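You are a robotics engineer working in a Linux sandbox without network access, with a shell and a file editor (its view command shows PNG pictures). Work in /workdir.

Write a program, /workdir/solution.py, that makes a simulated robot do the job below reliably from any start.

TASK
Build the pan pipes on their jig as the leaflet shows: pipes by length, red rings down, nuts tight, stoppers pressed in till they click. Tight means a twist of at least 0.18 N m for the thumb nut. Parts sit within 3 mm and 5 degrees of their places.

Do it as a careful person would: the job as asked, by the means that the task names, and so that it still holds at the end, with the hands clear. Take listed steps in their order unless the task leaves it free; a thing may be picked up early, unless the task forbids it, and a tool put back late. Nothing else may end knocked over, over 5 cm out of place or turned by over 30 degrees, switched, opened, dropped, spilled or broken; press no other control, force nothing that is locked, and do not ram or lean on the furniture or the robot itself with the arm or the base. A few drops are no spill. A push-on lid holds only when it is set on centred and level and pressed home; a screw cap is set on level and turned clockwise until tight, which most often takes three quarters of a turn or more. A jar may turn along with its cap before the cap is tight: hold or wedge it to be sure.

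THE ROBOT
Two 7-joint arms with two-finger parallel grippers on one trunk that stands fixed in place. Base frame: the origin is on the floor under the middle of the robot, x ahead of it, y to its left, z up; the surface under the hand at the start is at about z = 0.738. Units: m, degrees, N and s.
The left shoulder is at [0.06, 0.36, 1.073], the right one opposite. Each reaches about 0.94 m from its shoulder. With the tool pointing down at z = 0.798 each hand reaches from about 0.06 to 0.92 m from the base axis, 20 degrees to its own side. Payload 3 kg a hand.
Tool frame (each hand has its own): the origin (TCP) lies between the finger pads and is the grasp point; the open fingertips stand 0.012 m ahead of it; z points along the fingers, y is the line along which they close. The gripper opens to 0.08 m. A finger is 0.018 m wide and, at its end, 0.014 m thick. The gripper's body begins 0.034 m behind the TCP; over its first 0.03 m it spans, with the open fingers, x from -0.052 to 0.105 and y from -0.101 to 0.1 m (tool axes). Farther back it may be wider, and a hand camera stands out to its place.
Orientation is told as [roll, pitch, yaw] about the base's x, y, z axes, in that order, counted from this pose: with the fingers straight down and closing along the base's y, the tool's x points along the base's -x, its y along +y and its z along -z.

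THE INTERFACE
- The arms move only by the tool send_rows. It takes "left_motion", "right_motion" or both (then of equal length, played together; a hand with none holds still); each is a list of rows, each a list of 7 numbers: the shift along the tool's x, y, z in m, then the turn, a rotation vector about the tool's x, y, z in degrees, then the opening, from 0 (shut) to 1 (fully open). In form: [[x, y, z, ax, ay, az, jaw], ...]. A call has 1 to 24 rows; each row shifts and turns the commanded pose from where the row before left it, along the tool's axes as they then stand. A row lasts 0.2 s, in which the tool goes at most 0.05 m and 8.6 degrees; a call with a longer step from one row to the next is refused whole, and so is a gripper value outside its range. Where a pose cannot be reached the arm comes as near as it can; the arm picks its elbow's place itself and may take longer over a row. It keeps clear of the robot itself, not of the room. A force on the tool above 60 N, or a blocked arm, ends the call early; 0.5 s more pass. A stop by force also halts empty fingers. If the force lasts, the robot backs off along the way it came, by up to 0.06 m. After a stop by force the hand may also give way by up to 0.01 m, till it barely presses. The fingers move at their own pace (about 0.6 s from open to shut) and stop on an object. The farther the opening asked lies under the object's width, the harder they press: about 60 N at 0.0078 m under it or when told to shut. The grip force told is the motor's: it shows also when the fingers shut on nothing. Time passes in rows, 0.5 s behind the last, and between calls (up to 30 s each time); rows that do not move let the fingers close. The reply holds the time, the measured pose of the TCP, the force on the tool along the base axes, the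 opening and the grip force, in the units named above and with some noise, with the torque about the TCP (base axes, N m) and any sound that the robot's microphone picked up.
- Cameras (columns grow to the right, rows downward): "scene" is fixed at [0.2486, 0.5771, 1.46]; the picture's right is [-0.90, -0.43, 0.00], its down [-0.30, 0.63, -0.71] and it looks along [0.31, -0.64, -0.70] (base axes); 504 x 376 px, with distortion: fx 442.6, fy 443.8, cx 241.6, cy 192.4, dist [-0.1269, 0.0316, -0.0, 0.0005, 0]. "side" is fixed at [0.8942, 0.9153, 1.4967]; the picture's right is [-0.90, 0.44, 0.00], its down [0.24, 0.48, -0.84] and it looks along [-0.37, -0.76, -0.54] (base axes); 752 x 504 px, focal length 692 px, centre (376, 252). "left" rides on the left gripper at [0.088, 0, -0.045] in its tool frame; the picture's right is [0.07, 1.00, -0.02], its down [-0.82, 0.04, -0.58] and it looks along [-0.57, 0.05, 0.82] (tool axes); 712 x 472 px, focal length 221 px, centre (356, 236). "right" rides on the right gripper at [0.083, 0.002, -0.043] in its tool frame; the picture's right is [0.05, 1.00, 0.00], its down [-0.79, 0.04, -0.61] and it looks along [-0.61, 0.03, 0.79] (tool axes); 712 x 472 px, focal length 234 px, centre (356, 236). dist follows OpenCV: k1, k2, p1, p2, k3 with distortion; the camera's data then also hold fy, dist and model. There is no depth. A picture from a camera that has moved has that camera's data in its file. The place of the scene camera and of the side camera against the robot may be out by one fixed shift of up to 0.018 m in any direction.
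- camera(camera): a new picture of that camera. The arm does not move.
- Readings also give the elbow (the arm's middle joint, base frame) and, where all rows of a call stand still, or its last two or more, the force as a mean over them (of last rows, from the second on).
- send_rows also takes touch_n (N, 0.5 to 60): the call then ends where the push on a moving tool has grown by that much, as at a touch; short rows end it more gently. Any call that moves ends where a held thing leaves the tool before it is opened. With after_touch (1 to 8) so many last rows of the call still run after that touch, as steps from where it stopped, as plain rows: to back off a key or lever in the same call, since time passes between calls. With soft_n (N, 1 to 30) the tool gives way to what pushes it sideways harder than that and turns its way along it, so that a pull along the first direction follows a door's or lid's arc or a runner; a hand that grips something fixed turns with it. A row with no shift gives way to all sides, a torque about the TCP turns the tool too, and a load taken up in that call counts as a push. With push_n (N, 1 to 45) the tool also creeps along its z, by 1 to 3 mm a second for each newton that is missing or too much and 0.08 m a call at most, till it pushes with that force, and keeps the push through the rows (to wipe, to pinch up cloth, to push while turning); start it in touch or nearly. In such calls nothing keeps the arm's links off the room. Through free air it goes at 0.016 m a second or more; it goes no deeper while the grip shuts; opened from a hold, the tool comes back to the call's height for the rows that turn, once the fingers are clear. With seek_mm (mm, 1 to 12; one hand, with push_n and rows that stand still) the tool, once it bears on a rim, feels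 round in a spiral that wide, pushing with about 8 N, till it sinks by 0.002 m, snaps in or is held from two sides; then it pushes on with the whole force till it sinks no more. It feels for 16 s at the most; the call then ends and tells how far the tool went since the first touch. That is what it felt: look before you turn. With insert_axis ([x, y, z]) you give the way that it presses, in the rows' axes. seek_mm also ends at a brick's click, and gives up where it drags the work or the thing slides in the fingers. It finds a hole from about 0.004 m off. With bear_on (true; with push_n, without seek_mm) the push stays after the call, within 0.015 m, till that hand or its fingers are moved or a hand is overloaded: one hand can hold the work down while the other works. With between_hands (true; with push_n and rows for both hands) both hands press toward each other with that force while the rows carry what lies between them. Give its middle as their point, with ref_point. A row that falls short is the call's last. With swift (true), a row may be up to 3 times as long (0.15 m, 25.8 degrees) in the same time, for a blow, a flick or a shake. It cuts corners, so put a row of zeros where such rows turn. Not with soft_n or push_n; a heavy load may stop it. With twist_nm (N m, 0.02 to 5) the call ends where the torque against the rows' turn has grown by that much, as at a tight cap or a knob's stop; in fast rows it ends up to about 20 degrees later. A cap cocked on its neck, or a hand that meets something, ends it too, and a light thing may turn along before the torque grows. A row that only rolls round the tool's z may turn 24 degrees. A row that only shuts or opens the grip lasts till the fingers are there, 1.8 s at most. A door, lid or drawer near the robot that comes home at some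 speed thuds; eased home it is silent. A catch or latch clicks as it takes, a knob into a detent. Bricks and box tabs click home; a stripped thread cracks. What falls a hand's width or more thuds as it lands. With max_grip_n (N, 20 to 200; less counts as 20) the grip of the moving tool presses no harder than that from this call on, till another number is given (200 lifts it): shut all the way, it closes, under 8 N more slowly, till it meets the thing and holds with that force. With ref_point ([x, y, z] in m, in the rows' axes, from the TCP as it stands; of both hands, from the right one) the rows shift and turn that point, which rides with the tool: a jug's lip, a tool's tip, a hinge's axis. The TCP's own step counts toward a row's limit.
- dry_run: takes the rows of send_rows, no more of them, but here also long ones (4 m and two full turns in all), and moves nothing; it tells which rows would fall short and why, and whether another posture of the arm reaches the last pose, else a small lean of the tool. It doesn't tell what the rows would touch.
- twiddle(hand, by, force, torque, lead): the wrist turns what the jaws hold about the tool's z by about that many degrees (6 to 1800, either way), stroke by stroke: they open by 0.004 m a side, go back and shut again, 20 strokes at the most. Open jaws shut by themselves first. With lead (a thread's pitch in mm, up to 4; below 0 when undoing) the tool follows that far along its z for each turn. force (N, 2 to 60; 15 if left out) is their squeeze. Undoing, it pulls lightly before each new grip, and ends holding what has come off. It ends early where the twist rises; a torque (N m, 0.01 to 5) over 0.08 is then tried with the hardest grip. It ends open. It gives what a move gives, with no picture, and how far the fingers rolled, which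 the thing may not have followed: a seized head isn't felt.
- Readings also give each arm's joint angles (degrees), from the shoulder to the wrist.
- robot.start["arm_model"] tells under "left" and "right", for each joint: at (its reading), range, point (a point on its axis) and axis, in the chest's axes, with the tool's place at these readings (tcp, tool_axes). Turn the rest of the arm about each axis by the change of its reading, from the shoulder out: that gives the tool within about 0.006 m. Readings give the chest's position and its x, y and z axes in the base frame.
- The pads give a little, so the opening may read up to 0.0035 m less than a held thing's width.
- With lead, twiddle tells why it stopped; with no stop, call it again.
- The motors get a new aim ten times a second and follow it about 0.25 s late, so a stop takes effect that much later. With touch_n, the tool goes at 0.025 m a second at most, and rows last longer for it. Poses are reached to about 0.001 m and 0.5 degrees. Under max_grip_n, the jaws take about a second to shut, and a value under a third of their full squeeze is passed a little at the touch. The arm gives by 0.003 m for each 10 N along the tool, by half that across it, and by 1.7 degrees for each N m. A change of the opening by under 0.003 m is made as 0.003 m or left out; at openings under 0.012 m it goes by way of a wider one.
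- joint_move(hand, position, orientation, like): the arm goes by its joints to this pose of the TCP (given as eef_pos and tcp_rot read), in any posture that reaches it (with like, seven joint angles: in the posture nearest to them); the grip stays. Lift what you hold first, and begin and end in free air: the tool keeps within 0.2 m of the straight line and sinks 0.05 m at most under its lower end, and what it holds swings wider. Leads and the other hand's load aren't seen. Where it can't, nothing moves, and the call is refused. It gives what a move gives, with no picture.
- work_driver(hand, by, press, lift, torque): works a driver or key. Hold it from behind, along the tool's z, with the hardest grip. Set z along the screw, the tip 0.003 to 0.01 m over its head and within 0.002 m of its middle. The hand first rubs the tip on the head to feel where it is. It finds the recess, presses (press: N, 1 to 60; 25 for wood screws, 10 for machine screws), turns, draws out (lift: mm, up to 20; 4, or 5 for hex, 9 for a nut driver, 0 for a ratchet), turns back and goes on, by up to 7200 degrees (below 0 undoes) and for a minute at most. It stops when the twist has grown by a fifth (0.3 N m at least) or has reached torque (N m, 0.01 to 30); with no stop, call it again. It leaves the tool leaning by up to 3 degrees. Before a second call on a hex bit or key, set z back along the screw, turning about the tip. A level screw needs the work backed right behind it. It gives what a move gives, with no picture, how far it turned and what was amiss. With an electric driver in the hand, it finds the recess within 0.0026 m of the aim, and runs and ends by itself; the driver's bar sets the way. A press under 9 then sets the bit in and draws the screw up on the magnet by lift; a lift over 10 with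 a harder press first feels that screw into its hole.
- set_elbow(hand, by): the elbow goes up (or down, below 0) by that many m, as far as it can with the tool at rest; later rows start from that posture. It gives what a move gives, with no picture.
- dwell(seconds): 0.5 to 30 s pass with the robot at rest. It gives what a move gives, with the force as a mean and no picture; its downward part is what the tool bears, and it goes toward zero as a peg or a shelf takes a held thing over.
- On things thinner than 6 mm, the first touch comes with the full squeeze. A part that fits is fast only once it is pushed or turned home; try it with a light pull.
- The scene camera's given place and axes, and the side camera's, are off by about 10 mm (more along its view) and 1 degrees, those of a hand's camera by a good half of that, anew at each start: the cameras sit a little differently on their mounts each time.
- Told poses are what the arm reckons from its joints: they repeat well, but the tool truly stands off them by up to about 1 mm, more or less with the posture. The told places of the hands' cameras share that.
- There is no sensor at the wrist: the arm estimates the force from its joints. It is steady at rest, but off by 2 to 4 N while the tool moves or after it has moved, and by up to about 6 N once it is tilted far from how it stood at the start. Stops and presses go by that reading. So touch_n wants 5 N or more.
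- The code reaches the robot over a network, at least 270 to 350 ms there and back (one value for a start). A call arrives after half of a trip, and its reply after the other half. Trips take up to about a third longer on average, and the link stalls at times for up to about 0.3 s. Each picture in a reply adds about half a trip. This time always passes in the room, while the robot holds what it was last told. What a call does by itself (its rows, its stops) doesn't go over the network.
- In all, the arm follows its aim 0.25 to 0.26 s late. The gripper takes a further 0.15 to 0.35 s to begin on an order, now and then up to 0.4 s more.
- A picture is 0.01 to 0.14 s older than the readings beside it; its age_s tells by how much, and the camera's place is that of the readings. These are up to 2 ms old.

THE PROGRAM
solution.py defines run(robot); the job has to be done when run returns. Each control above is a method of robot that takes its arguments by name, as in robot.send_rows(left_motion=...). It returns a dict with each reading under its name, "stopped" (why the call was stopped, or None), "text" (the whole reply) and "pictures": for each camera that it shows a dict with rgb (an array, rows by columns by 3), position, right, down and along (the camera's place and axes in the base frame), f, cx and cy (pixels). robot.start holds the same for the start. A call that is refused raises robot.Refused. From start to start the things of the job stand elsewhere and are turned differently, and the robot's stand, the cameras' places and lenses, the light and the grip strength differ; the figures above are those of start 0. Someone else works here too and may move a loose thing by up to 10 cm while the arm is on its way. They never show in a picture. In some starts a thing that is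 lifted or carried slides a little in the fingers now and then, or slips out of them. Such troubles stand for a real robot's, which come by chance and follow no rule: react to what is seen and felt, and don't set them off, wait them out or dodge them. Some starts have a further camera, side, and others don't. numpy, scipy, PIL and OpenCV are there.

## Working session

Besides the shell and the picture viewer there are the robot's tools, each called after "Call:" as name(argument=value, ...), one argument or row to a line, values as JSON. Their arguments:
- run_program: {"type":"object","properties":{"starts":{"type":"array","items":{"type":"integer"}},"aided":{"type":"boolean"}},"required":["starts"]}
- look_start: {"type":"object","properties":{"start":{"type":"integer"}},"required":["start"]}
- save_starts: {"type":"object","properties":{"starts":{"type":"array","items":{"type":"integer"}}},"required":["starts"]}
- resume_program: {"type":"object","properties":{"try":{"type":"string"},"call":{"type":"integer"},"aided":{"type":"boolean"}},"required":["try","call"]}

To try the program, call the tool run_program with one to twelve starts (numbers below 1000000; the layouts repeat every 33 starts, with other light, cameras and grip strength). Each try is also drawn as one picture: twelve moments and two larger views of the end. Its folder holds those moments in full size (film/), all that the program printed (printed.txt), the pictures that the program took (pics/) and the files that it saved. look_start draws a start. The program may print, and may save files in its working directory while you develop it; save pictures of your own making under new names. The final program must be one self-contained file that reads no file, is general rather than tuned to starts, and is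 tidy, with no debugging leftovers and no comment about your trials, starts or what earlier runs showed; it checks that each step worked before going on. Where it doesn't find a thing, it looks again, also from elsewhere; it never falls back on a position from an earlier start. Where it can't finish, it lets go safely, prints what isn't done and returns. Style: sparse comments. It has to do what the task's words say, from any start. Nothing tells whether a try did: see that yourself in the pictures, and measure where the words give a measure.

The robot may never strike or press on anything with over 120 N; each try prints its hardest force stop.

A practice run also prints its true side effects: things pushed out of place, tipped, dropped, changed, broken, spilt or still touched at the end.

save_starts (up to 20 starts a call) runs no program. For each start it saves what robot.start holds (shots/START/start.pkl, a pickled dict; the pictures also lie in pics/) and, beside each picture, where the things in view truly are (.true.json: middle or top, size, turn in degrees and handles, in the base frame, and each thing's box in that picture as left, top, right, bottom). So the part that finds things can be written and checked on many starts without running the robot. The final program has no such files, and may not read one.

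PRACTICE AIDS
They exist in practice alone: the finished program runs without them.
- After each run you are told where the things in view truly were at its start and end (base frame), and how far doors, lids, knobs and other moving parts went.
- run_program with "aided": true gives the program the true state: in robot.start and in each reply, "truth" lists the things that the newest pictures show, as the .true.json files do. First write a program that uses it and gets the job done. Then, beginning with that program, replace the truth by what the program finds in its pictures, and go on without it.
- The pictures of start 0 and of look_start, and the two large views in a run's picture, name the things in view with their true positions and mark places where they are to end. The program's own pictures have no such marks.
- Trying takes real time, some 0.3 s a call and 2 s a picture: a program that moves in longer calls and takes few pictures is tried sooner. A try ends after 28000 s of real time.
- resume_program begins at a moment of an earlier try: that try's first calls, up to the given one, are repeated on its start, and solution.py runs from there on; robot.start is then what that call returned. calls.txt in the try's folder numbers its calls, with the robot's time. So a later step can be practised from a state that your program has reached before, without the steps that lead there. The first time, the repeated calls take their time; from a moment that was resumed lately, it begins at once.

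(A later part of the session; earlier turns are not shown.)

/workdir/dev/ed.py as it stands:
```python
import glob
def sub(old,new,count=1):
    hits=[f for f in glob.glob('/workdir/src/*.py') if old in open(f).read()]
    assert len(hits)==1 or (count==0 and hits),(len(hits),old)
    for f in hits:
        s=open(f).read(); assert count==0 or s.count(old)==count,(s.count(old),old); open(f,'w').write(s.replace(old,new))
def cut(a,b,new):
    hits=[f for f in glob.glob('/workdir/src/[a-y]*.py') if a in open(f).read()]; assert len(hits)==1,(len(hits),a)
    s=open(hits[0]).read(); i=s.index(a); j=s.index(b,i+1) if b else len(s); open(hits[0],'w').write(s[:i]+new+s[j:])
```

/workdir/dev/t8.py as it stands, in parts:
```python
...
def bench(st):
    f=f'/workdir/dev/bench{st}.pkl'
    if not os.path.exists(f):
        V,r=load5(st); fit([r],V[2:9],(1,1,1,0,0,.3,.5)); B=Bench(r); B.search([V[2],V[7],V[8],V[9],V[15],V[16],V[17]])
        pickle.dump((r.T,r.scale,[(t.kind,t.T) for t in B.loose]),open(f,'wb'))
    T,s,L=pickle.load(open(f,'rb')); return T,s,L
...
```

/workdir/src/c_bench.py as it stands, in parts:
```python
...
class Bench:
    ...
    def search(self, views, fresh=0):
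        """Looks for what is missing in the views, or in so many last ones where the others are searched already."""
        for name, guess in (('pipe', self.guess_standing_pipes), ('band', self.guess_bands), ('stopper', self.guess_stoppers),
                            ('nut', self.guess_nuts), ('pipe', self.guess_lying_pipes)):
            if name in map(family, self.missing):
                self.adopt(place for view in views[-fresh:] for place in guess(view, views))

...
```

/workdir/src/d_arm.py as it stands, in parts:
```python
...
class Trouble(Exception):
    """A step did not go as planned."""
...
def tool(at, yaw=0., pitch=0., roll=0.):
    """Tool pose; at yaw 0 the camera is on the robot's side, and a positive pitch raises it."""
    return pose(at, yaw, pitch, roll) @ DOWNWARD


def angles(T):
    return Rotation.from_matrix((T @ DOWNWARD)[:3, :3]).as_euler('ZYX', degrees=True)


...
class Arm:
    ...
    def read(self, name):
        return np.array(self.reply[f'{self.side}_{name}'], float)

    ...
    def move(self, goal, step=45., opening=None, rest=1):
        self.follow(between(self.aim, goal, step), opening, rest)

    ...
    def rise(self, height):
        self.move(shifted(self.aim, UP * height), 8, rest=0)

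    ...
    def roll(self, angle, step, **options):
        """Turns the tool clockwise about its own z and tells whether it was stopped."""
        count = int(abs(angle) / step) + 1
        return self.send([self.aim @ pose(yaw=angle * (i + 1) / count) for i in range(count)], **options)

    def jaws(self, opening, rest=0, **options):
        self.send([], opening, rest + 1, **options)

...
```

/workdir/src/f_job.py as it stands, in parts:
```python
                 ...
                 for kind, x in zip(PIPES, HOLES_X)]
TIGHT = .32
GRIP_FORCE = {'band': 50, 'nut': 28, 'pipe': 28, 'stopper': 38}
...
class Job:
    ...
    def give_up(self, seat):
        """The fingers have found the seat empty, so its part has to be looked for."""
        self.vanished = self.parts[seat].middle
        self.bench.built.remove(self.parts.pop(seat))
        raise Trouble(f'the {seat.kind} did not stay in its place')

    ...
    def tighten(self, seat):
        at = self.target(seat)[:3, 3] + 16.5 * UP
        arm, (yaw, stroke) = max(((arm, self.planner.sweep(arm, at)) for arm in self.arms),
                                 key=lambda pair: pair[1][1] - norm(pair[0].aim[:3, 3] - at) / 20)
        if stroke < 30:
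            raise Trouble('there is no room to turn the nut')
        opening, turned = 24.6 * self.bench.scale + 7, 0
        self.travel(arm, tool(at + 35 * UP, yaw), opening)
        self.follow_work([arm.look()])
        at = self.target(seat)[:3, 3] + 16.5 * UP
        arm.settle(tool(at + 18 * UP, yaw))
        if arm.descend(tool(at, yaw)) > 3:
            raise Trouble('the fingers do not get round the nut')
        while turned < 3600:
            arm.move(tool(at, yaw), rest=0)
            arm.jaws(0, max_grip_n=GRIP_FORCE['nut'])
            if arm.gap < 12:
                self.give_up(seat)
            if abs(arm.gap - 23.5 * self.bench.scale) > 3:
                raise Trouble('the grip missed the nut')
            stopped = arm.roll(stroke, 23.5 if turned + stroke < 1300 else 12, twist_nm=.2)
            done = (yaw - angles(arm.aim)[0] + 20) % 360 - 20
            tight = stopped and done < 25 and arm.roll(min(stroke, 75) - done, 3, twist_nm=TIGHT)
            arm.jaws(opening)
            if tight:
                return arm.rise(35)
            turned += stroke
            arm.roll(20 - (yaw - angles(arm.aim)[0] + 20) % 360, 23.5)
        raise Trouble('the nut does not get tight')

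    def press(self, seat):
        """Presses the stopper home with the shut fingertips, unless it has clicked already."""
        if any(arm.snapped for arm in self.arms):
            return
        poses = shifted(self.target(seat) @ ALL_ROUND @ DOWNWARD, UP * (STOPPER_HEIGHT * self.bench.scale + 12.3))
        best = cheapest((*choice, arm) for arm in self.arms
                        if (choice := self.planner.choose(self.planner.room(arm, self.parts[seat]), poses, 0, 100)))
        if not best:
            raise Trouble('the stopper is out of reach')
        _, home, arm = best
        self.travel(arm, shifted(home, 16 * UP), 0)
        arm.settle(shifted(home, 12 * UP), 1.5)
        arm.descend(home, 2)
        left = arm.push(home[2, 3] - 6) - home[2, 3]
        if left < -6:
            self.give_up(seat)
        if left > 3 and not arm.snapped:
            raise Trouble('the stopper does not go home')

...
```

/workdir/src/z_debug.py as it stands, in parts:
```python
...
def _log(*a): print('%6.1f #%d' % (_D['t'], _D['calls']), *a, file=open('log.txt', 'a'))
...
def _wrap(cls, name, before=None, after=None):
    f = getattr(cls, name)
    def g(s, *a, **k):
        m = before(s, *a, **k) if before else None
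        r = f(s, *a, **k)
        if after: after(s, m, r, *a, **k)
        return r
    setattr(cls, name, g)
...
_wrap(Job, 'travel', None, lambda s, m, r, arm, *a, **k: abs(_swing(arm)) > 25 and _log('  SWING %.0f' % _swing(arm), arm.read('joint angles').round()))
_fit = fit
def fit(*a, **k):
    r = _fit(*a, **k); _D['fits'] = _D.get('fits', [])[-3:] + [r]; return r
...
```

View /workdir/runs/014_start0/film.png

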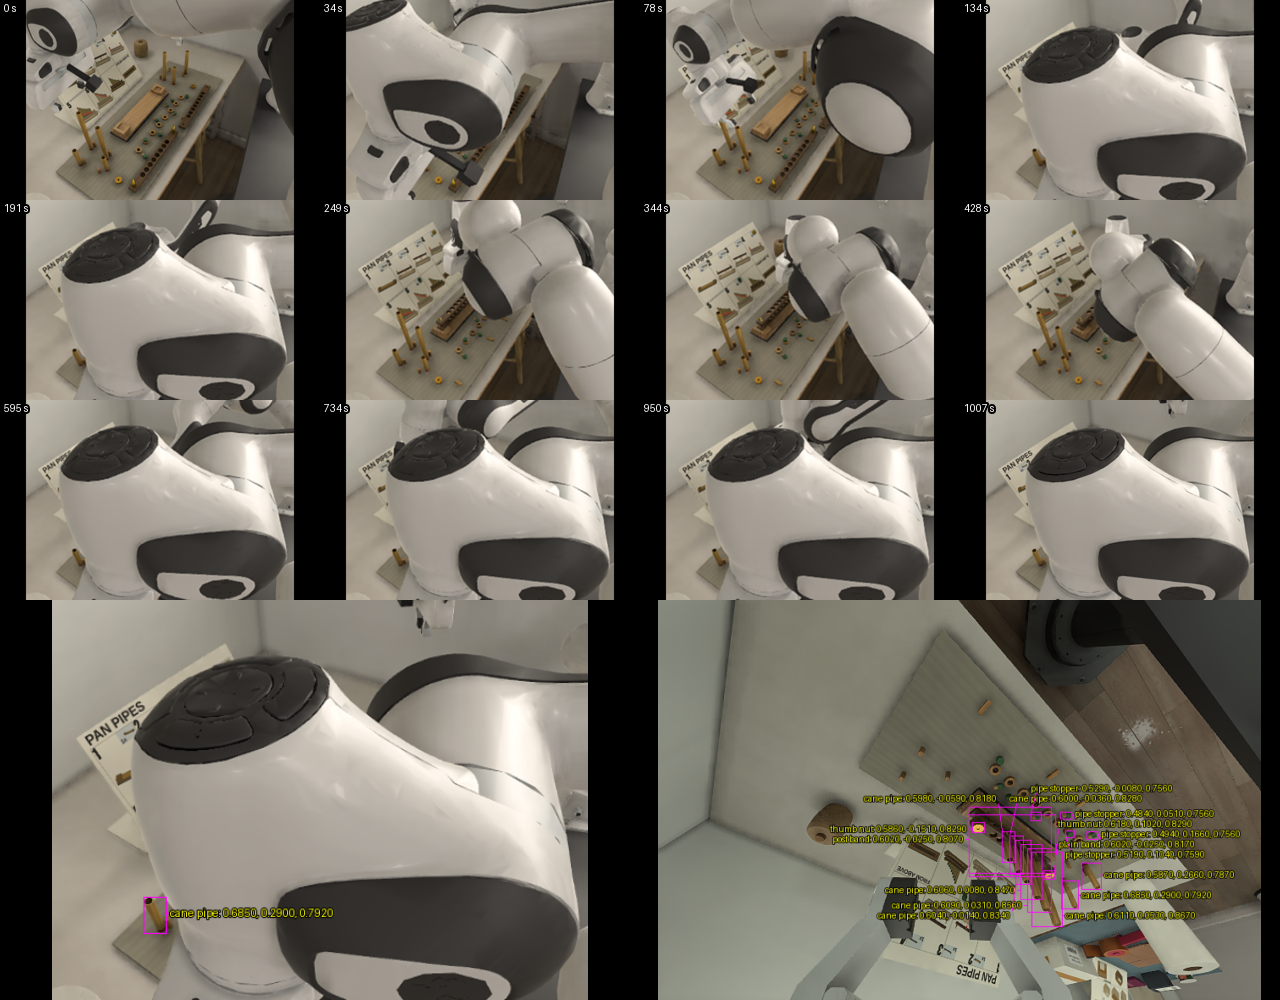

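```bash
cd /workdir/dev && W=400 ./lg 014_start3 106 120 a | sed -E 's/^ *[0-9.]+ //' | cut -c1-220; for r in 1 14 10 17; do ./sm 014_start$r | grep -E "!|noi|GONE|UNSE|rub|F$|END" | cut -c1-330; echo; done
```

```text
#106 . r 3 [ 600.2 -232.7 864.8] [165.1, 0.1, -0.2] F [-1.1, 1.2, 3.6] Tz 0.23 gap 31.4 0.0 
#107 . r 2 [ 600.9 -233.7 864.8] [165.1, 0.1, -0.2] F [-1.5, 0.8, 2.5] Tz 0.24 gap 31.4 0.1 
#108 . r 2 [ 601. -233.6 864.8] [165.1, -0.2, 0.2] F [-1.4, -0.1, 2.6] Tz 0.14 gap 31.4 0.1 
#109 . r 12 {'touch_n': 6} [ 600.8 -233.5 846.3] [165.1, -0.2, 0.2] F [-0.2, 0.5, 2.1] Tz 0.19 gap 31.4 0.1 
#109 descend left -0.3 off [ 0.2 -0.12]
#110 . r 1 [ 600.8 -233.6 846.4] [165.1, -0.1, 0.2] F [-0.2, 0.5, 2.0] Tz 0.18 gap 31.4 0.0 
#111 . r 1 {'max_grip_n': 28} [ 600.8 -233.5 846.4] [164.6, -0.2, 0.2] F [-0.5, 0.9, 1.5] Tz 0.14 gap 24.3 26.2 
#112 . r 9 {'twist_nm': 0.2} [ 599.9 -232.9 846.3] [-45.3, 0.1, -0.5] F [-1.3, 0.4, 0.1] Tz 0.11 gap 24.2 26.4 
#113 . r 1 [ 600.5 -233.7 846.5] [-45.2, 0.0, 0.0] F [-1.0, 0.6, 0.8] Tz 0.05 gap 32.2 0.0 
#114 . r 9 [ 601.1 -233.3 847.1] [165.4, -0.3, -0.1] F [-0.1, 1.5, 1.8] Tz -0.04 gap 32.2 0.1 
#115 . r 1 [ 601. -233.1 846.8] [164.9, -0.3, -0.1] F [-0.5, 1.8, 1.7] Tz -0.05 gap 32.2 0.1 
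#116 . r 1 {'max_grip_n': 28} [ 601.1 -233.1 846.4] [164.9, -0.3, -0.1] F [-0.3, 2.4, 1.8] Tz -0.04 gap 23.0 27.6 
#117 . r 9 {'twist_nm': 0.2} [ 600.6 -233.7 846.4] [140.4, -0.4, -0.1] F [-1.5, -0.2, 2.1] Tz -0.12 gap 23.0 27.2 row 3 (right hand): the torque grew by the amount asked; the com 
#118 . r 17 {'twist_nm': 0.32} [ 600.8 -234.3 846.6] [112.1, -0.5, 0.4] F [-0.9, 1.0, 0.7] Tz 0.13 gap 23.0 27.4 row 11 (right hand): the torque grew by the amount asked; the co 
#119 . r 1 [ 600.8 -234.2 846.6] [112.1, -0.5, 0.4] F [-0.5, 1.5, 0.5] Tz 0.14 gap 32.0 0.0 
#120 . r 5 [ 601. -233.8 881.5] [112.1, -0.5, 0.4] F [1.0, 1.1, 0.8] Tz -0.23 gap 32.0 0.0 
#120 STEP fit the left nut real 272s
#120 PLAN 0s ('right', 'nut', 1, 'cost 11', 'at', [313.0, 35.0, 6.0], '[512.0 228.2 767.2 | 0.0 0.0 0.0]', 'open 36.8', 'build', '[630.0 28.5 844.4 | 150.0 0.0 0.0]')
#39 84s fit post band: [l1 c11] d4.8 rub ok.71
#212 477s fit left nut: [l1 c10] d11.2 noi d7.2
#446 950s fit pipe 4: [l1 c25] d53.0 noi d53.9 noi d55.6 noi d54.8 noi d54.6 noi d55.7 noi d55.4 noi d56.4 noi d54.5 noi d56.0 noi !'the pipe 4 does not go in') [l1 c26] d53.3 noi d54.7 noi d54.2 noi d55.9 noi d54.4 noi d54.1 noi d54.5 noi d57.2 noi d57.4 noi d56.5 noi !'the pipe 4 does not go in') [l1 c6 rest pipe 4] [r1 c18] M
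#832 1737s fit stop 1: [l0 c12] sw-26 GONE nop [l0 c13] sw-29 d1.9 <snap> p0.7T
#1142 2471s fit stop 8: [r0 c44 rest stopper] sw77 !'the grip missed the stopper') MISSED [r0 c40 rest stopper] sw73 !'the grip missed the stopper') MISSED [r0 c47 rest stopper] sw73 !'the grip missed the stopper') MISSED [r0 c52 rest stopper] sw72 !'the grip missed the stopper') MISSED [r0 c51 rest stopper] sw72 !'the grip miss
2790.5 #1261 END real 3124s

#39 79s fit post band: [r1 c10] d7.5 rub ok.75
#303 615s fit pipe 1: [l1 c4] d54.5 noi ok.63
#520 1058s fit stop 2: [r0 c12] sw40 GONE nop* [l1 c14] d4.8 d4.6 d4.7 <snap> p2.9T
#751 1553s fit stop 8: [l0 c20 rest stopper] MISSED [r0 c10] sw68 !'the right arm was stopped: stopped in row 4 (right hand): t sw68* [r0 c11] sw66 d3.3 sw67 <snap> p-0.3T
1708.8 #821 END real 1893s

#39 85s fit post band: [r1 c10] d3.8 rub ok.58
#66 165s fit plain band: [r1 c11] <out of reach> MISSED sw72 <out of reach> !'the right arm fell short') [r1 c11] sw97 <out of reach> !'the right arm fell short') [r1 c15] sw96 <out of reach> !'the plain band slipped out of the fingers') <out of reach> !'the right arm fell short') sw78* [r1 c26] sw64 ok.56
#120 261s fit right nut: [r1 c9] sw74 GONE nop [r1 c9] sw74 d7.1 sw35
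#420 848s fit pipe 3: [r1 c10] sw47 nop [r1 c11] sw48 d17.5 noi sw39 d18.0 noi sw46 d18.3 noi sw45 ok.56
#475 957s fit pipe 4: [r1 c11] sw49 d16.5 noi sw29 d23.9 noi d23.8 noi d56.4 noi ok.57
#538 1079s fit pipe 5: [r1 c9] d56.2 noi d22.4 noi d22.1 noi ok.54
#589 1175s fit pipe 6: [r1 c8] sw27 d22.9 noi d22.9 noi d23.2 noi d56.9 noi d22.6 noi d22.3 noi <thud> !'the right arm was stopped: stopped in row 12 (right hand):  sw28**** sw48****** [None] !'no pipe 6 is within reach') sw45**** sw49****** [None] !'no pipe 6 is within reach') sw30***** MISSED sw41***** [None] !'no pipe 6 is wi
1601.2 #777 END real 1682s

#39 79s fit post band: [r1 c10] d4.0 rub ok.67
#588 1239s fit stop 3: [l1 c12] !'the stopper is not held as planned') [l1 c12] !'the stopper is not held as planned') [r1 c15] sw56 d2.4 sw48 d2.3 <snap> p0.5T
#669 1403s fit stop 4: [l-1 c15 rest stopper] MISSED sw-28 [r0 c10] <out of reach> !'the left arm fell short') [r0 c10] <out of reach> !'the left arm fell short') [r0 c16] <out of reach> !'the left arm fell short') [r0 c20] <out of reach> !'the left arm fell short') [r0 c19] <out of reach> !'the left arm fell short') [r0 c26] <o
1485.0 #709 END real 1558s
```

```bash
cd /workdir/dev && cat > nuts.py <<'E'
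import re,sys,glob
for f in sorted(glob.glob('/workdir/runs/'+sys.argv[1]+'*/log.txt')):
    L=[l for l in open(f) if ' . ' in l]
    def g(l): return float(re.search(r'Tz (\S+)',l)[1]), float(re.search(r'\] \[(\S+),',l)[1])
    for i,l in enumerate(L):
        if 'twist_nm' in l and 'torque grew' in l:
            t=re.search(r"twist_nm': ([\d.]+)",l)[1]; a,b,c=g(L[i-1]),g(l),g(L[i+1])
            print(f.split('/')[-2][9:] if t=='0.2' else '',l.split()[1] if t=='0.2' else '',f"{t}: {(a[1]-b[1]+20)%360-20:.0f}deg {a[0]}>{b[0]}",end='' if 'twist' in L[i+1] else f' open {c[0]}\n')
E
python3 nuts.py 014 | cut -c1-150
```

```text
0 #207 0.2: 59deg 0.02>-0.04 open 0.08
0 #212 0.2: 20deg 0.05>-0.17  0.32: 2deg -0.17>-0.15 open 0.04
0 #258 0.2: 49deg -0.05>0.0 open -0.02
0 #283 0.2: 31deg -0.03>0.14 open 0.04
0 #288 0.2: 39deg -0.03>0.15 open 0.12
0 #308 0.2: 52deg -0.02>0.02 open -0.01
0 #313 0.2: 16deg 0.17>0.12  0.32: 5deg 0.12>0.06 open 0.11
1 #128 0.2: 30deg -0.16>-0.08 open -0.09
1 #143 0.2: 125deg -0.1>0.04 open 0.02
1 #183 0.2: 46deg -0.08>0.02 open 0.01
1 #193 0.2: 123deg -0.11>0.07 open 0.05
1 #198 0.2: 31deg -0.01>-0.12 open 0.06
1 #203 0.2: 4deg 0.05>0.091 #209 0.2: 2deg -0.07>0.11  0.32: 1deg 0.11>0.06 open 0.0
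1 #275 0.2: 52deg 0.04>0.17 open 0.19
1 #300 0.2: 114deg -0.01>0.07 open 0.07
1 #310 0.2: 106deg -0.07>0.18 open 0.12
1 #330 0.2: 85deg 0.02>0.23 open 0.2
1 #365 0.2: 27deg 0.0>0.16 open 0.16
1 #375 0.2: 11deg 0.14>0.16  0.32: 4deg 0.16>0.19 open 0.09
10 #166 0.2: 131deg -0.07>0.02 open 0.13
10 #181 0.2: 30deg -0.17>-0.03 open -0.02
10 #191 0.2: 12deg -0.17>0.0110 #197 0.2: 90deg -0.09>0.01 open 0.01
10 #212 0.2: 145deg 0.09>-0.39 open -0.18
10 #217 0.2: 3deg -0.21>-0.07  0.32: 1deg -0.07>-0.17 open -0.08
10 #295 0.2: 29deg -0.13>-0.05 open -0.05
10 #300 0.2: 16deg -0.16>0.1210 #326 0.2: 21deg -0.11>0.1610 #332 0.2: 44deg -0.16>-0.04 open -0.04
10 #337 0.2: 86deg -0.06>-0.16 open -0.18
10 #342 0.2: 24deg -0.2>-0.1210 #363 0.2: 20deg -0.18>0.1110 #369 0.2: 26deg 0.12>0.04 open 0.15
10 #374 0.2: 2deg -0.04>-0.07  0.32: 1deg -0.07>-0.2 open -0.05
14 #152 0.2: 41deg -0.01>0.01 open 0.0
14 #177 0.2: 91deg -0.08>0.05 open 0.04
14 #187 0.2: 46deg -0.02>-0.15 open -0.01
14 #192 0.2: 3deg 0.07>-0.06  0.32: 2deg -0.06>-0.07 open 0.04
14 #295 0.2: 65deg 0.1>-0.21 open -0.04
14 #300 0.2: 24deg 0.05>-0.14  0.32: 2deg -0.14>-0.19 open -0.05
17 #197 0.2: 194deg 0.03>-0.11 open -0.06
17 #202 0.2: 15deg 0.1>-0.11  0.32: 23deg -0.11>-0.02 open 0.08
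17 #276 0.2: 21deg -0.03>0.117 #282 0.2: 143deg -0.03>0.06 open 0.04
17 #292 0.2: 23deg -0.08>-0.217 #298 0.2: 22deg -0.02>0.0217 #304 0.2: 22deg -0.21>-0.0917 #315 0.2: 75deg -0.05>0.12 open 0.1
17 #340 0.2: 86deg -0.04>-0.04 open -0.01
17 #345 0.2: 33deg -0.01>0.08 open 0.2
17 #350 0.2: 3deg 0.01>0.17  0.32: 0deg 0.17>0.19 open 0.14
3 #117 0.2: 24deg -0.04>-0.12  0.32: 28deg -0.12>0.13 open 0.14
3 #156 0.2: 25deg -0.12>-0.06 open -0.07
3 #181 0.2: 53deg 0.04>-0.1 open -0.11
3 #186 0.2: 120deg 0.02>0.35 open 0.3
3 #191 0.2: 9deg -0.26>0.023 #212 0.2: 48deg 0.0>-0.03 open -0.04
3 #222 0.2: 11deg -0.16>-0.043 #243 0.2: 32deg -0.05>0.08 open 0.05
3 #253 0.2: 4deg 0.03>0.02  0.32: 20deg 0.02>-0.13 open 0.07
```

```bash
cd /workdir/runs && grep -n -i twiddle 007_start0/calls.txt 008_start0/calls.txt | cut -c1-200; ls 007_start0 | head; grep -i -E "twid|rolled|stroke" -A1 007_start0/printed.txt 007_start0/*.txt 2>/dev/null | cut -c1-420 | head -20; W=300 ../dev/lg 014_start1 193 212 a | sed -E 's/^ *[0-9.]+ //' | cut -c1-130
```

```text
007_start0/calls.txt:62:62 117.6 s twiddle
007_start0/calls.txt:64:64 148.4 s twiddle
007_start0/calls.txt:66:66 214.2 s twiddle
007_start0/calls.txt:68:68 287.2 s twiddle
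008_start0/calls.txt:62:62 117.6 s twiddle
008_start0/calls.txt:64:64 148.4 s twiddle
008_start0/calls.txt:66:66 214.2 s twiddle
008_start0/calls.txt:68:68 287.2 s twiddle
calls.txt
film
film.png
log.txt
p000_right_pre.pkl
p001_right_held.pkl
p002_right_held.pkl
p003_right_held.pkl
p004_right_held.pkl
p005_right_tw.pkl
007_start0/calls.txt:62 117.6 s twiddle
007_start0/calls.txt-63 117.9 s camera
007_start0/calls.txt:64 148.4 s twiddle
007_start0/calls.txt-65 148.8 s camera
007_start0/calls.txt:66 214.2 s twiddle
007_start0/calls.txt-67 214.4 s camera
007_start0/calls.txt:68 287.2 s twiddle
007_start0/calls.txt-69 287.5 s camera
--
007_start0/log.txt:twiddle 117.6 [ 586.  -150.6  842.6] [-0.1, 0.1, -104.6] F [-0.7, -1.0, -0.5] T [0.04, 0.05, 0.04] gap 0.0373 0.2 {'fingers rolled': 60.0, 'strokes': 1} 
007_start0/log.txt-time: 117.6
--
007_start0/log.txt:fingers rolled: 60.0
007_start0/log.txt:strokes: 1
007_start0/log.txt-  TRUE ('thumb nut', [0.586, -0.151, 0.834], 41.0, 0, [0.828, 0.84], {})
007_start0/log.txt:twiddle 148.4 [ 586.7 -151.1  841.7] [0.0, 0.3, -105.2] F [-0.8, -0.5, -0.1] T [0.09, 0.08, 0.14] gap 0.0372 0.1 {'fingers rolled': 360.0, 'strokes': 3} 
007_start0/log.txt-  TRUE ('thumb nut', [0.587, -0.151, 0.833], 41.0, 0, [0.827, 0.839], {})
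007_start0/log.txt:twiddle 214.2 [ 586.  -151.2  840.7] [0.5, 0.7, -116.4] F [0.8, -0.7, 0.5] T [0.02, 0.06, -0.05] gap 0.0371 0.0 {'fingers rolled': 910.0, 'strokes': 6} 
007_start0/log.txt-  TRUE ('thumb nut', [0.586, -0.152, 0.831], -147.0, 0, [0.825, 0.837], {})
007_start0/log.txt:twiddle 287.2 [ 585.4 -152.7  839.3] [-0.7, -0.9, 67.7] F [0.1, -0.4, -0.3] T [-0.08, 0.18, 0.1] gap 0.0361 0.0 {'stopped': 'the twist at the wrist rose to the torque asked for', 'fingers rolled': 764.0, 'strokes': 7} 
#193 . r 18 {'twist_nm': 0.2} [ 739.8 -110.7 830.2] [46.6, 0.0, 0.0] F [1.2, 0.8, -0.3] Tz 0.07 gap 23.7 21.1 row 11 (right hand):
#194 . r 1 [ 739.8 -110.7 830.2] [46.6, 0.0, 0.0] F [1.2, 0.9, -0.5] Tz 0.05 gap 31.7 0.1 
#195 . r 6 [ 740.3 -110.8 830.3] [170.2, 0.2, 0.2] F [0.0, 0.7, 1.2] Tz -0.02 gap 31.7 0.1 
#196 . r 1 [ 739.5 -110.6 830. ] [169.7, 0.2, 0.1] F [0.7, 0.6, -0.1] Tz -0.03 gap 31.7 0.0 
#197 . r 1 {'max_grip_n': 28} [ 739.5 -110.6 829.7] [169.7, 0.1, 0.1] F [0.6, 1.1, 0.1] Tz -0.01 gap 24.3 22.6 
#198 . r 18 {'twist_nm': 0.2} [ 739.4 -110.7 829.6] [138.8, -0.1, 0.0] F [2.2, 0.6, 0.0] Tz -0.12 gap 22.7 21.5 row 4 (right hand)
#199 . r 1 [ 739.3 -110.8 829.6] [139.4, -0.1, 0.0] F [2.2, 1.0, 0.1] Tz 0.06 gap 31.7 0.0 
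#200 . r 2 [ 739.4 -110.9 829.6] [170.5, 0.0, 0.1] F [1.4, 0.8, -0.9] Tz 0.0 gap 31.7 0.0 
#201 . r 1 [ 739.3 -110.7 830.5] [170.2, 0.0, 0.1] F [1.4, 1.0, -0.6] Tz 0.03 gap 31.7 0.1 
#202 . r 1 {'max_grip_n': 28} [ 739.3 -110.7 830.5] [170.6, 0.0, 0.1] F [1.5, 0.7, -1.0] Tz 0.05 gap 24.0 22.5 
#203 . r 18 {'twist_nm': 0.2} [ 739.4 -110.6 830.4] [166.4, 0.0, 0.0] F [0.6, 0.3, -0.6] Tz 0.09 gap 24.3 23.6 row 2 (right hand):
#204 . r 24 {'twist_nm': 0.32} [ 739.2 -111.4 830.6] [95.0, -0.2, 0.0] F [0.4, 0.9, 0.6] Tz 0.05 gap 24.0 23.5 
#205 . r 1 [ 739.2 -111.4 830.6] [95.0, -0.2, 0.0] F [0.4, 1.4, 0.6] Tz 0.03 gap 32.0 0.1 
#206 . r 4 [ 739.5 -110.9 831. ] [170.0, 0.1, 0.2] F [1.0, 0.5, 0.7] Tz -0.02 gap 32.0 0.0 
#207 . r 1 [ 739.5 -110.7 830.9] [169.6, 0.1, 0.1] F [0.8, 0.4, 1.3] Tz -0.02 gap 32.0 0.1 
#208 . r 1 {'max_grip_n': 28} [ 739.5 -110.5 830.6] [169.7, 0.1, 0.1] F [1.0, 0.3, 1.4] Tz -0.07 gap 22.7 23.2 
#209 . r 18 {'twist_nm': 0.2} [ 739.4 -110.6 830.6] [167.9, 0.1, 0.1] F [0.2, 1.7, -0.3] Tz 0.11 gap 22.7 22.8 row 2 (right hand):
#210 . r 24 {'twist_nm': 0.32} [ 739.3 -110.7 830.6] [166.6, 0.1, 0.1] F [1.1, 0.2, -0.7] Tz 0.06 gap 22.7 21.8 row 3 (right hand)
#211 . r 1 [ 739.3 -110.7 830.6] [166.6, 0.1, 0.1] F [1.1, 0.3, -0.7] Tz 0.0 gap 31.7 0.0 
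#212 . r 5 [ 738.9 -110.9 865.2] [166.6, 0.1, 0.1] F [0.4, 1.2, -0.9] Tz -0.02 gap 31.7 0.2 
#212 STEP fit the left nut real 563s
#212 PLAN 0s ('left', 'nut', 1, 'cost 10', 'at', [235.0, 19.0, 6.0], '[587.3 244.9 751.9 | 45.0 0.0 0.0]', 'open 36.7', 'build', '
```

```bash
cd /workdir/dev && cat ../src/a_geom.py ../src/b_vision.py ../src/d_arm.py > /workdir/solution.py; cat >> /workdir/solution.py <<'E'


def run(robot):
    np.set_printoptions(precision=0, suppress=True, linewidth=200)
    arm = Arm(robot, 'right')
    def show():
        R = robot.camera(camera='right'); L = R['truth']; L = L['things'] if isinstance(L, dict) else L
        nut = min((t for t in L if 'nut' in t['name']), key=lambda t: abs(t['centre'][1] + .11)); band = [t for t in L if 'plain' in t['name']][0]
        print('h%.0f n%.0f b%.0f T%.2f g%.1f %s|' % (angles(arm.T)[0], nut['yaw'], band['yaw'], arm.read('ft_torque')[2], arm.gap, arm.reply.get('heard') or ''), end=' ')
    home = arm.aim
    for force, step, n in ((28, 10, 12), (28, 10, 6), (60, 3, 10), (120, 3, 8)):
        arm.jaws(0, 2, max_grip_n=force); print('\nforce', force, arm.read('grasp_force')); show()
        for _ in range(n):
            arm.roll(step, 3.4, rest=2); show()
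        arm.jaws(32, 1); show(); arm.move(home)
    print(arm.reply['text'][-700:])
E
```

```text
(no output)
```

Call:
resume_program(
  try="014_start1",
  call=191,
  aided=true,
)

```text
start 1: the program ran to its end; ended at 547 s after 92 calls; force stops 0; side effects: the hand isn't clear of pp nut1; picture: runs/015_start1/film.png
truly, at the start (base frame, m): post band middle [0.526, 0.188, 0.774], turned 92.0 degrees; plain band middle [0.546, -0.163, 0.748], turned 102.0 degrees; cane pipe middle [0.737, -0.283, 0.839], turned 17.0 degrees; cane pipe middle [0.788, -0.311, 0.828], turned 167.0 degrees; cane pipe middle [0.659, 0.259, 0.819], turned -15.0 degrees; cane pipe middle [0.723, 0.358, 0.805], turned -83.0 degrees; cane pipe middle [0.753, 0.283, 0.799], turned 12.0 degrees; cane pipe middle [0.725, -0.222, 0.789], turned 35.0 degrees; cane pipe middle [0.787, -0.228, 0.783], turned -146.0 degrees; cane pipe middle [0.662, 0.31, 0.778], turned -6.0 degrees; thumb nut middle [0.587, 0.245, 0.744], turned -174.0 degrees; thumb nut middle [0.615, -0.264, 0.744], turned -110.0 degrees; pipe stopper middle [0.588, 0.193, 0.746], turned 0.0 degrees; pipe stopper middle [0.583, 0.155, 0.746], turned -88.0 degrees; pipe stopper middle [0.647, 0.056, 0.746], turned -20.0 degrees; pipe stopper middle [0.593, 0.001, 0.746], turned 78.0 degrees
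truly, at the end (base frame, m): post band middle [0.728, 0.02, 0.799], turned 95.0 degrees; plain band middle [0.728, 0.02, 0.809], turned 95.0 degrees; cane pipe middle [0.737, -0.283, 0.839], turned 17.0 degrees; cane pipe middle [0.788, -0.311, 0.828], turned 167.0 degrees; cane pipe middle [0.659, 0.259, 0.819], turned -15.0 degrees; cane pipe middle [0.723, 0.358, 0.805], turned -83.0 degrees; cane pipe middle [0.753, 0.283, 0.799], turned 12.0 degrees; cane pipe middle [0.725, -0.222, 0.789], turned 35.0 degrees; cane pipe middle [0.787, -0.228, 0.783], turned -146.0 degrees; cane pipe middle [0.662, 0.31, 0.778], turned -6.0 degrees; thumb nut middle [0.587, 0.245, 0.744], turned -174.0 degrees; thumb nut middle [0.739, -0.11, 0.821], turned -80.0 degrees; pipe stopper middle [0.588, 0.193, 0.746], turned 0.0 degrees; pipe stopper middle [0.583, 0.155, 0.746], turned -88.0 degrees; pipe stopper middle [0.647, 0.056, 0.746], turned -20.0 degrees; pipe stopper middle [0.593, 0.001, 0.746], turned 78.0 degrees

force 28 22.3
h106 n98 b95 T-0.09 g24.0 | h96 n88 b95 T0.03 g24.0 | h86 n78 b95 T-0.03 g24.0 | h76 n68 b95 T-0.14 g24.0 | h66 n58 b95 T-0.10 g24.0 | h56 n48 b95 T-0.13 g24.0 | h46 n37 b95 T-0.07 g24.0 | h36 n27 b95 T-0.13 g24.0 | h26 n17 b95 T0.04 g24.0 | h16 n7 b95 T-0.03 g24.0 | h6 n-3 b95 T0.09 g24.0 | h-4 n-13 b95 T0.09 g24.0 | h-14 n-23 b95 T-0.08 g24.0 | h-14 n-24 b95 T-0.02 g32.0 | 
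force 28 22.5
h106 n-24 b95 T0.04 g24.3 | h96 n-33 b95 T0.05 g24.3 | h86 n-43 b95 T-0.02 g24.3 | h76 n-53 b95 T0.05 g24.0 | h66 n-53 b95 T-0.04 g23.4 | h56 n-57 b95 T0.04 g22.7 | h46 n-66 b95 T0.13 g22.7 | h46 n-66 b95 T0.00 g31.7 | 
force 60 38.2
h106 n-66 b95 T-0.10 g23.7 | h103 n-66 b95 T-0.12 g23.4 | h100 n-66 b95 T-0.17 g23.0 | h97 n-66 b95 T-0.20 g22.7 | h94 n-66 b95 T-0.09 g22.4 | h91 n-67 b95 T0.18 g22.4 | h88 n-69 b95 T0.16 g22.4 | h85 n-72 b95 T0.21 g22.4 | h82 n-74 b95 T0.27 g22.4 | h79 n-77 b95 T0.19 g22.4 | h76 n-80 b95 T0.23 g22.4 | h76 n-80 b95 T-0.09 g32.6 | 
force 120 37.5
h106 n-80 b95 T-0.11 g24.0 | h103 n-80 b95 T0.15 g24.0 | h100 n-81 b95 T0.14 g24.0 | h97 n-81 b95 T0.09 g24.0 | h94 n-81 b95 T0.03 g24.0 | h91 n-81 b95 T0.09 g23.7 | h88 n-81 b95 T0.01 g23.7 | h85 n-81 b95 T-0.07 g23.0 | h82 n-80 b95 T-0.17 g22.7 | h82 n-80 b95 T-0.09 g31.7 | _rot: [0.1, 0.3, -0.1]
left_ft_force: [-1.1, 2.3, 0.1]
left_ft_torque: [-0.41, -0.22, 0.09]
left_finger_gap: 0.0349
left_grasp_force: 0.1
left_joint angles: [-5.9, -50.3, -10.1, 156.6, -8.3, 73.7, -10.2]
left_elbow: [-0.132, 0.355, 1.337]
right_eef_pos: [0.7397, -0.1111, 0.8301]
right_tcp_rot: [0.5, -1.1, 105.9]
right_ft_force: [-0.3, 1.0, 1.0]
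right_ft_torque: [-0.21, -0.22, 0.01]
right_finger_gap: 0.0317
right_grasp_force: 0.1
right_joint angles: [16.0, 48.3, 5.1, 81.9, -3.5, 50.3, -84.3]
right_elbow: [0.3371, -0.273, 1.222]
right joints allow a turn about the tool's z of: [230.0, -140.0]
chest position: [-0.0001, -0.0, 1.073]
chest axes: [[1.0, 0.0, 0.0], [0.0, 1.0, 0.0], [0.0, 0.0, 1.0]]
```

```bash
cd /workdir/dev
python3 - <<'E'
from ed import *
sub('''    def jaws(self''','''    def wrench(self, angle):
        """Turns what stands between the open fingers with a hard grip, and tells the torque that ends as they open again."""
        opening = self.opening
        self.jaws(0, max_grip_n=55)
        self.roll(angle, 3.1, rest=1)
        held = self.read('ft_torque')[2]
        self.jaws(opening)
        return held - self.read('ft_torque')[2]

    def jaws(self''')
cut("        while turned < 3600:","    def press(",'''        for turned in range(0, 4200, stroke):
            arm.move(tool(at, yaw), rest=0)
            arm.jaws(0, max_grip_n=GRIP_FORCE['nut'])
            if arm.gap < 12:
                self.give_up(seat)
            if abs(arm.gap - 23.5 * self.bench.scale) > 3:
                raise Trouble('the grip missed the nut')
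            stopped = arm.roll(stroke, 23.5 if turned + stroke < 1500 else 12, twist_nm=.24)
            arm.jaws(opening)
            arm.roll(20 - (yaw - angles(arm.aim)[0] + 20) % 360, 23.5)
            for _ in range(4 * stopped):  # the torque reading is only good at rest
                torques = sorted([*torques, arm.wrench(12)])
                if torques[-1] > 1.65 * TIGHT or torques[-3] > 1.15 * TIGHT:
                    return arm.rise(35)
        raise Trouble('the nut does not get tight')

''')
sub("opening, turned = 24.6 * self.bench.scale + 7, 0","opening, torques = 24.6 * self.bench.scale + 7, [0, 0]")
sub("TIGHT = .32","TIGHT = .18")
sub("if stroke < 30:","if stroke < 60:")
sub("_fit = fit\n","""_wrap(Arm, 'wrench', None, lambda s, m, r, a: _log('  wrench %.2f' % r))
_fit = fit
""")
s=open('sm').read()
s=s.replace("    elif k=='END'","    elif k=='wrench': out[-1]+=' w'+w[3].replace('0.','.')\n    elif k=='END'")
open('sm','w').write(s)
E
f() { ./lg $1 $2 $3 | grep -E "PLAN|load moved|work moved|descend|picked True|look" | sed -E 's/^ *[0-9.]+ //; s/ off .*//' | cut -c1-190; }; f 014_start1 446 492 | grep -v "observe"; echo; f 014_start10 589 640 | grep -v look
```

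```text
#446 look v055 left fit_part
#446 PLAN 0s ('left', 'pipe 4', 1, 'cost 25', 'at', [338.0, -126.0, 67.0], '[724.1 359.4 857.7 | 30.0 -18.0 0.0]', 'open 28.9', 'build', '[728.8 32.0 878.2 | 64.7 -18.0 0.0]')
#454 descend left 0.6
#456 picked True [-0.67 -0.11 -0.57 0. 0. 0. ] gap 16.6 of 16.9
#458 look v058 left follow_load
#458 load moved [ 1.21 0.15 -0.62 0.13 -0.83 -0.09] tip [-0.46 -0.16 -0.08] score [0.65 0.67] err [ 0.2 0.53 -0.59]
#458 work moved True [-0.13 -0.15 0.02 0. 0. 0.37] 0.63 err [ 0.89 1.34 -0.46]
#460 look v059 left follow_load
#460 load moved [ 0.9 -0.15 -0.57 -0.1 -0.76 0.03] tip [-0.63 0.08 -0.08] score [0.63 0.4 ] err [ 0.4 1. -0.21]
#460 work moved True [ 0.11 -0.04 0.08 0. 0. -0.02] 0.61 err [ 0.91 1.46 -0.38]
#465 descend left 53.0
#468 look v060 left follow_load
#468 load moved [-0.25 0.29 -0.77 0. 0.31 -0.08] tip [ 0.36 0.24 -0.97] score [0.65 0.69] err [-0.04 0.07 0.24]
#468 work moved True [-0.46 0.36 -0.17 0. 0. 0.06] 0.62 err [ 0.6 0.96 -0.55]
#470 look v061 left follow_load
#470 load moved [ 0.34 -0.25 -0.28 -0.16 -0.54 0.03] tip [-0.73 0.09 0.07] score [0.64 0.66] err [0.5 0.35 0.56]
#470 work moved True [-0.01 0.16 0.25 0. 0. 0.01] 0.59 err [ 0.44 0.94 -0.31]
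#475 descend left 53.9
#478 look v062 left follow_load
#478 load moved [-0.02 0.12 0.21 0.04 0.41 -0.11] tip [ 0.8 -0.03 -0.06] score [0.63 0.63] err [0.15 0.23 0.13]
#478 work moved True [ 0.1 -0. -0.41 0. 0. -0.09] 0.63 err [ 0.43 1.04 -0.72]
#480 look v063 left follow_load
#480 load moved [ 0.38 -0.29 -0.86 -0.03 -0.21 -0.03] tip [-0.03 -0.25 -0.73] score [0.68 0.68] err [ 0.12 -0.47 0.74]
#480 work moved True [ 0.09 -0.2 -0.19 0. 0. 0.02] 0.60 err [ 0.62 1.15 -0.91]
#485 descend left 55.6
#488 look v064 left follow_load
#488 load moved [-0.2 0.02 0.12 -0.07 -0.05 0.01] tip [-0.29 0.17 0.15] score [0.66 0.53] err [-0.13 -0.85 1.77]
#488 work moved True [ 0.69 -0.08 0.22 0. 0. 0.03] 0.62 err [ 0.65 0.85 -0.68]
#490 look v065 left follow_load
#490 load moved [ 0.47 -0.16 -0.29 0.01 -0.32 0.02] tip [-0.17 -0.18 -0.08] score [0.68 0.68] err [-0.12 -0.62 1.21]
#490 work moved True [0.03 0.21 0.42 0. 0. 0.04] 0.60 err [ 0.44 0.87 -0.27]

#589 PLAN 0s ('right', 'pipe 6', 1, 'cost 8', 'at', [-293.0, -60.0, 51.0], '[418.6 -512.3 845.2 | 75.0 0.0 0.0]', 'open 29.1', 'build', '[525.5 -269.9 865.7 | 76.6 0.0 0.0]')
#597 descend left 0.4
#599 picked True [-0.06 -0.07 -0.07 0. 0. 0. ] gap 16.6 of 17.1
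#601 load moved [ 0.84 -0.41 -0.4 0.32 -1.13 -0.04] tip [-1.09 -0.95 -0.42] score [0.57 0.45] err [ 0.1 -1.64 -0.83]
#601 work moved True [ 0.59 0.24 -0.96 0. 0. -0.05] 0.59 err [-0.42 -1.03 -1.84]
#603 load moved [-0.14 0.22 -0.03 -0. -0. 0.12] tip [-0.14 0.22 -0.03] score [0.54 0.54] err [-0.27 -1.99 -0.2 ]
#603 work moved True [-0.08 -0.17 0.54 0. 0. 0.04] 0.59 err [-0.27 -1.15 -1.3 ]
#608 descend left 22.9
#611 load moved [ 1.07 -0.12 -0.52 -0.39 -0.68 0. ] tip [-0.1 0.54 -0.54] score [0.59 0.41] err [-0.49 -2.34 -0.16]
#611 work moved True [ 0.8 0.32 -0.54 0. 0. -0.09] 0.59 err [-0.39 -0.3 -1.84]
#613 load moved [-0.63 0.16 0.52 -0.05 0.35 0.18] tip [-0.03 0.25 0.53] score [0.51 0.42] err [-0.64 -1.65 0.12]
#613 work moved True [-0.24 -0.33 0.91 0. 0. 0.05] 0.59 err [-0.13 -0.61 -0.94]
#618 descend left 22.9
#621 load moved [ 0.51 -0.17 -0.75 -0.11 -0.46 0.08] tip [-0.28 0.01 -0.77] score [0.56 0.38] err [ 0. -1.53 -0.12]
#621 work moved True [ 0.31 0.14 -0.52 0. 0. -0.04] 0.59 err [-0.19 -1.28 -1.46]
#623 load moved [-0.67 -0.01 0.83 -0.03 0.43 -0.14] tip [0.05 0.04 0.84] score [0.53 0.54] err [-0.98 -1.37 -0.75]
#623 work moved True [-0.23 -0.06 0.25 0. 0. 0.04] 0.58 err [-0.18 -1.51 -1.21]
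#628 descend left 23.2
#631 load moved [ 0.45 0.09 -0.05 0.08 0.17 0.12] tip [ 0.74 -0.06 -0.04] score [0.57 0.43] err [-0.24 -2.36 0.01]
#631 work moved True [ 0.22 0.15 -0.65 0. 0. -0.02] 0.57 err [-0.28 -1.27 -1.86]
#633 load moved [-0.46 -0.03 0.04 0.04 0.19 0.16] tip [-0.14 -0.11 0.05] score [0.52 0.52] err [-0.81 -1.74 -0.44]
#633 work moved True [-0.14 -0.31 0.9 0. 0. 0.02] 0.57 err [-0.01 -1.47 -0.96]
#638 descend left 56.9
```

```bash
cd /workdir/dev && ./lf 014_start10 603 610 150 | grep -E " \. |descend"; ./lf 014_start10 436 446 150 | grep -E " \. |descend|load"; ./lf 014_start10 652 670 170 | grep -E " \. |descend|load|TROU"
```

```text
#604 . r 2 [ 525.4 -268.9 925.3] [76.7, 1.2, 0.3] F [-0.3, -0.2, 0.4] gap 16.6 22.3 
#605 . r 2 [ 525.5 -268.6 925.2] [76.8, 1.2, 0.3] F [-0.2, -0.1, 0.3] gap 16.6 23.0 
#606 . r 2 [ 525.5 -268.6 925.2] [76.8, 1.2, 0.3] F [-0.2, 0.0, 0.3] gap 16.6 23.0 
#607 . r 22 {'touch_n': 6} [ 525.9 -268.1 888.3] [76.3, 1.2, 0.4] F [-0.6, -0.1, -0.4] gap 16.6 22.7 STOP the force o
#608 . r 14 {'touch_n': 8} [ 525.9 -268.1 888.2] [76.3, 1.2, 0.4] F [-0.7, -0.3, -0.4] gap 16.6 23.3 STOP the force o
#608 descend left 22.9 off [0.34 0.45]
#609 . r 6 [ 525.8 -267.9 929.8] [76.3, 1.2, 0.3] F [-1.0, -0.3, -0.6] gap 16.6 22.7 
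#610 . r 12 [ 578.7 -281.1 990.7] [76.8, 1.1, 0.2] F [0.3, 0.4, -0.5] gap 16.6 23.0 
#436 look v064 right follow_load
#436 load moved [-0.2 -0.29 0.74 -0.04 -1.39 0.11] tip [-3.68 -0.11 1.81] score [0.65 0.4 ] err [ 0.06 -1.95 -0.91]
#437 . r 10 [ 542. -201. 983.6] [76.2, -16.3, 0.0] F [-1.5, 0.3, -0.6] gap 17.4 23.4 
#438 look v065 right follow_load
#438 load moved [ 0.29 0.05 0.25 0.09 -0.05 0.14] tip [ 0.16 -0.08 0.28] score [0.63 0.63] err [-0.72 -2.75 -1.27]
#439 . r 2 [ 542.1 -200.7 977.9] [76.2, -16.3, 0.0] F [-1.5, 0.0, -0.6] gap 17.4 23.0 
#440 . r 2 [ 542.1 -200.8 977.9] [76.3, -17.0, -0.2] F [-1.2, 0.5, -0.9] gap 17.4 22.7 
#441 . r 2 [ 542.6 -201.8 978.9] [76.7, -16.3, 0.0] F [-1.1, 0.2, -1.1] gap 17.4 22.5 
#442 . r 23 {'touch_n': 6} [ 543. -201.5 940.3] [76.7, -16.3, 0.0] F [-1.9, 0.1, -0.4] gap 17.4 22.4 STOP the force o
#443 . r 14 {'touch_n': 8} [ 542.9 -201.8 935.6] [76.7, -16.4, 0.0] F [-2.3, -0.2, -0.5] gap 17.4 23.1 STOP the force o
#443 descend left 17.5 off [ 0.56 -0.75]
#444 . r 6 [ 542.6 -201.3 983. ] [76.8, -16.3, -0.1] F [-2.1, 0.6, -0.5] gap 17.4 23.1 
#445 . r 17 [ 595.4 -214. 1043.1] [76.4, -16.8, -0.1] F [-1.6, 0.4, 0.2] gap 17.4 22.8 
#446 look v066 right follow_load
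#446 load moved [-0.78 0.18 0.18 -0.26 -0.15 0.17] tip [-1.15 0.97 0.29] score [0.63 0.63] err [-0.35 -2.13 -1.71]
#652 . r 10 [ 525.6 -267.2 930.7] [76.6, 0.8, -0.6] F [-0.4, -0.2, -0.1] gap 16.6 22.6 
#653 look v110 right follow_load
#653 load moved [ 0.17 -0.14 0.22 0.3 0.11 -0.11] tip [ 0.36 -0.66 0.22] score [0.55 0.55] err [-0.06 -1.59 -0.79]
#654 . r 2 [ 526.6 -267.1 925.8] [76.6, 0.8, -0.6] F [-0.1, -0.7, 0.3] gap 16.6 22.9 
#655 . r 2 [ 525.4 -267.4 925.9] [76.6, 1.1, -0.2] F [-0.2, -0.3, -0.3] gap 16.6 21.9 
#656 . r 2 [ 526.5 -267.7 926.6] [76.6, 0.8, -0.6] F [-0.2, -0.3, -0.4] gap 16.6 22.9 
#657 . r 23 {'touch_n': 6} [ 526.2 -267.7 888.3] [76.6, 0.8, -0.6] F [-0.5, -0.2, 0.5] gap 16.6 22.8 STOP the force o
#658 . r 14 {'touch_n': 8} [ 526.7 -267.8 888.3] [76.6, 0.7, -0.2] F [-0.3, 0.6, 0.1] gap 16.6 22.7 STOP the force o
#658 descend left 22.3 off [ 0.46 -0.3 ]
#659 . r 6 [ 526.9 -267.4 930.4] [76.6, 0.8, -0.2] F [0.2, -1.2, -0.1] gap 16.6 22.5 
#660 . r 12 [ 578. -279.7 991. ] [76.4, 1.0, -0.6] F [-0.8, -0.1, 0.5] gap 10.6 0.0 STOP the held th
#660 TROUBLE Trouble('the right arm was stopped: stopped in STOP the held th now the measured one') 
#661 . r 4 [ 578. -279.6 991.2] [76.4, 1.0, -0.7] F [-0.9, 0.1, 0.5] gap 0.0 24.6 
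#662 . r 4 [ 577.9 -279.3 1021.2] [76.4, 1.0, -0.7] F [0.1, -0.1, 0.5] gap 0.0 24.6 
#663 . l 4 [ 334.4 449.2 1106.6] [0.1, 0.0, 0.0] F [-0.3, -0.1, -0.4] gap 80.0 0.2 
#664 . r 14 [ 517.9 -299.9 1015.7] [0.2, 30.0, 0.3] F [0.4, 0.2, 0.3] gap 79.3 0.1 
#666 . r 10 [ 553.5 -162. 1015.5] [0.1, 30.0, 0.1] F [0.3, -0.4, 0.4] gap 79.3 0.2 
#668 . r 15 [ 482.9 -437.6 1016. ] [0.1, 30.0, 0.1] F [0.6, 0.9, -1.2] gap 79.3 0.1 
#670 . r 12 [ 352.3 -289.8 1016.2] [0.1, 30.0, 0.1] F [1.0, 0.3, -0.5] gap 79.3 0.0 
```

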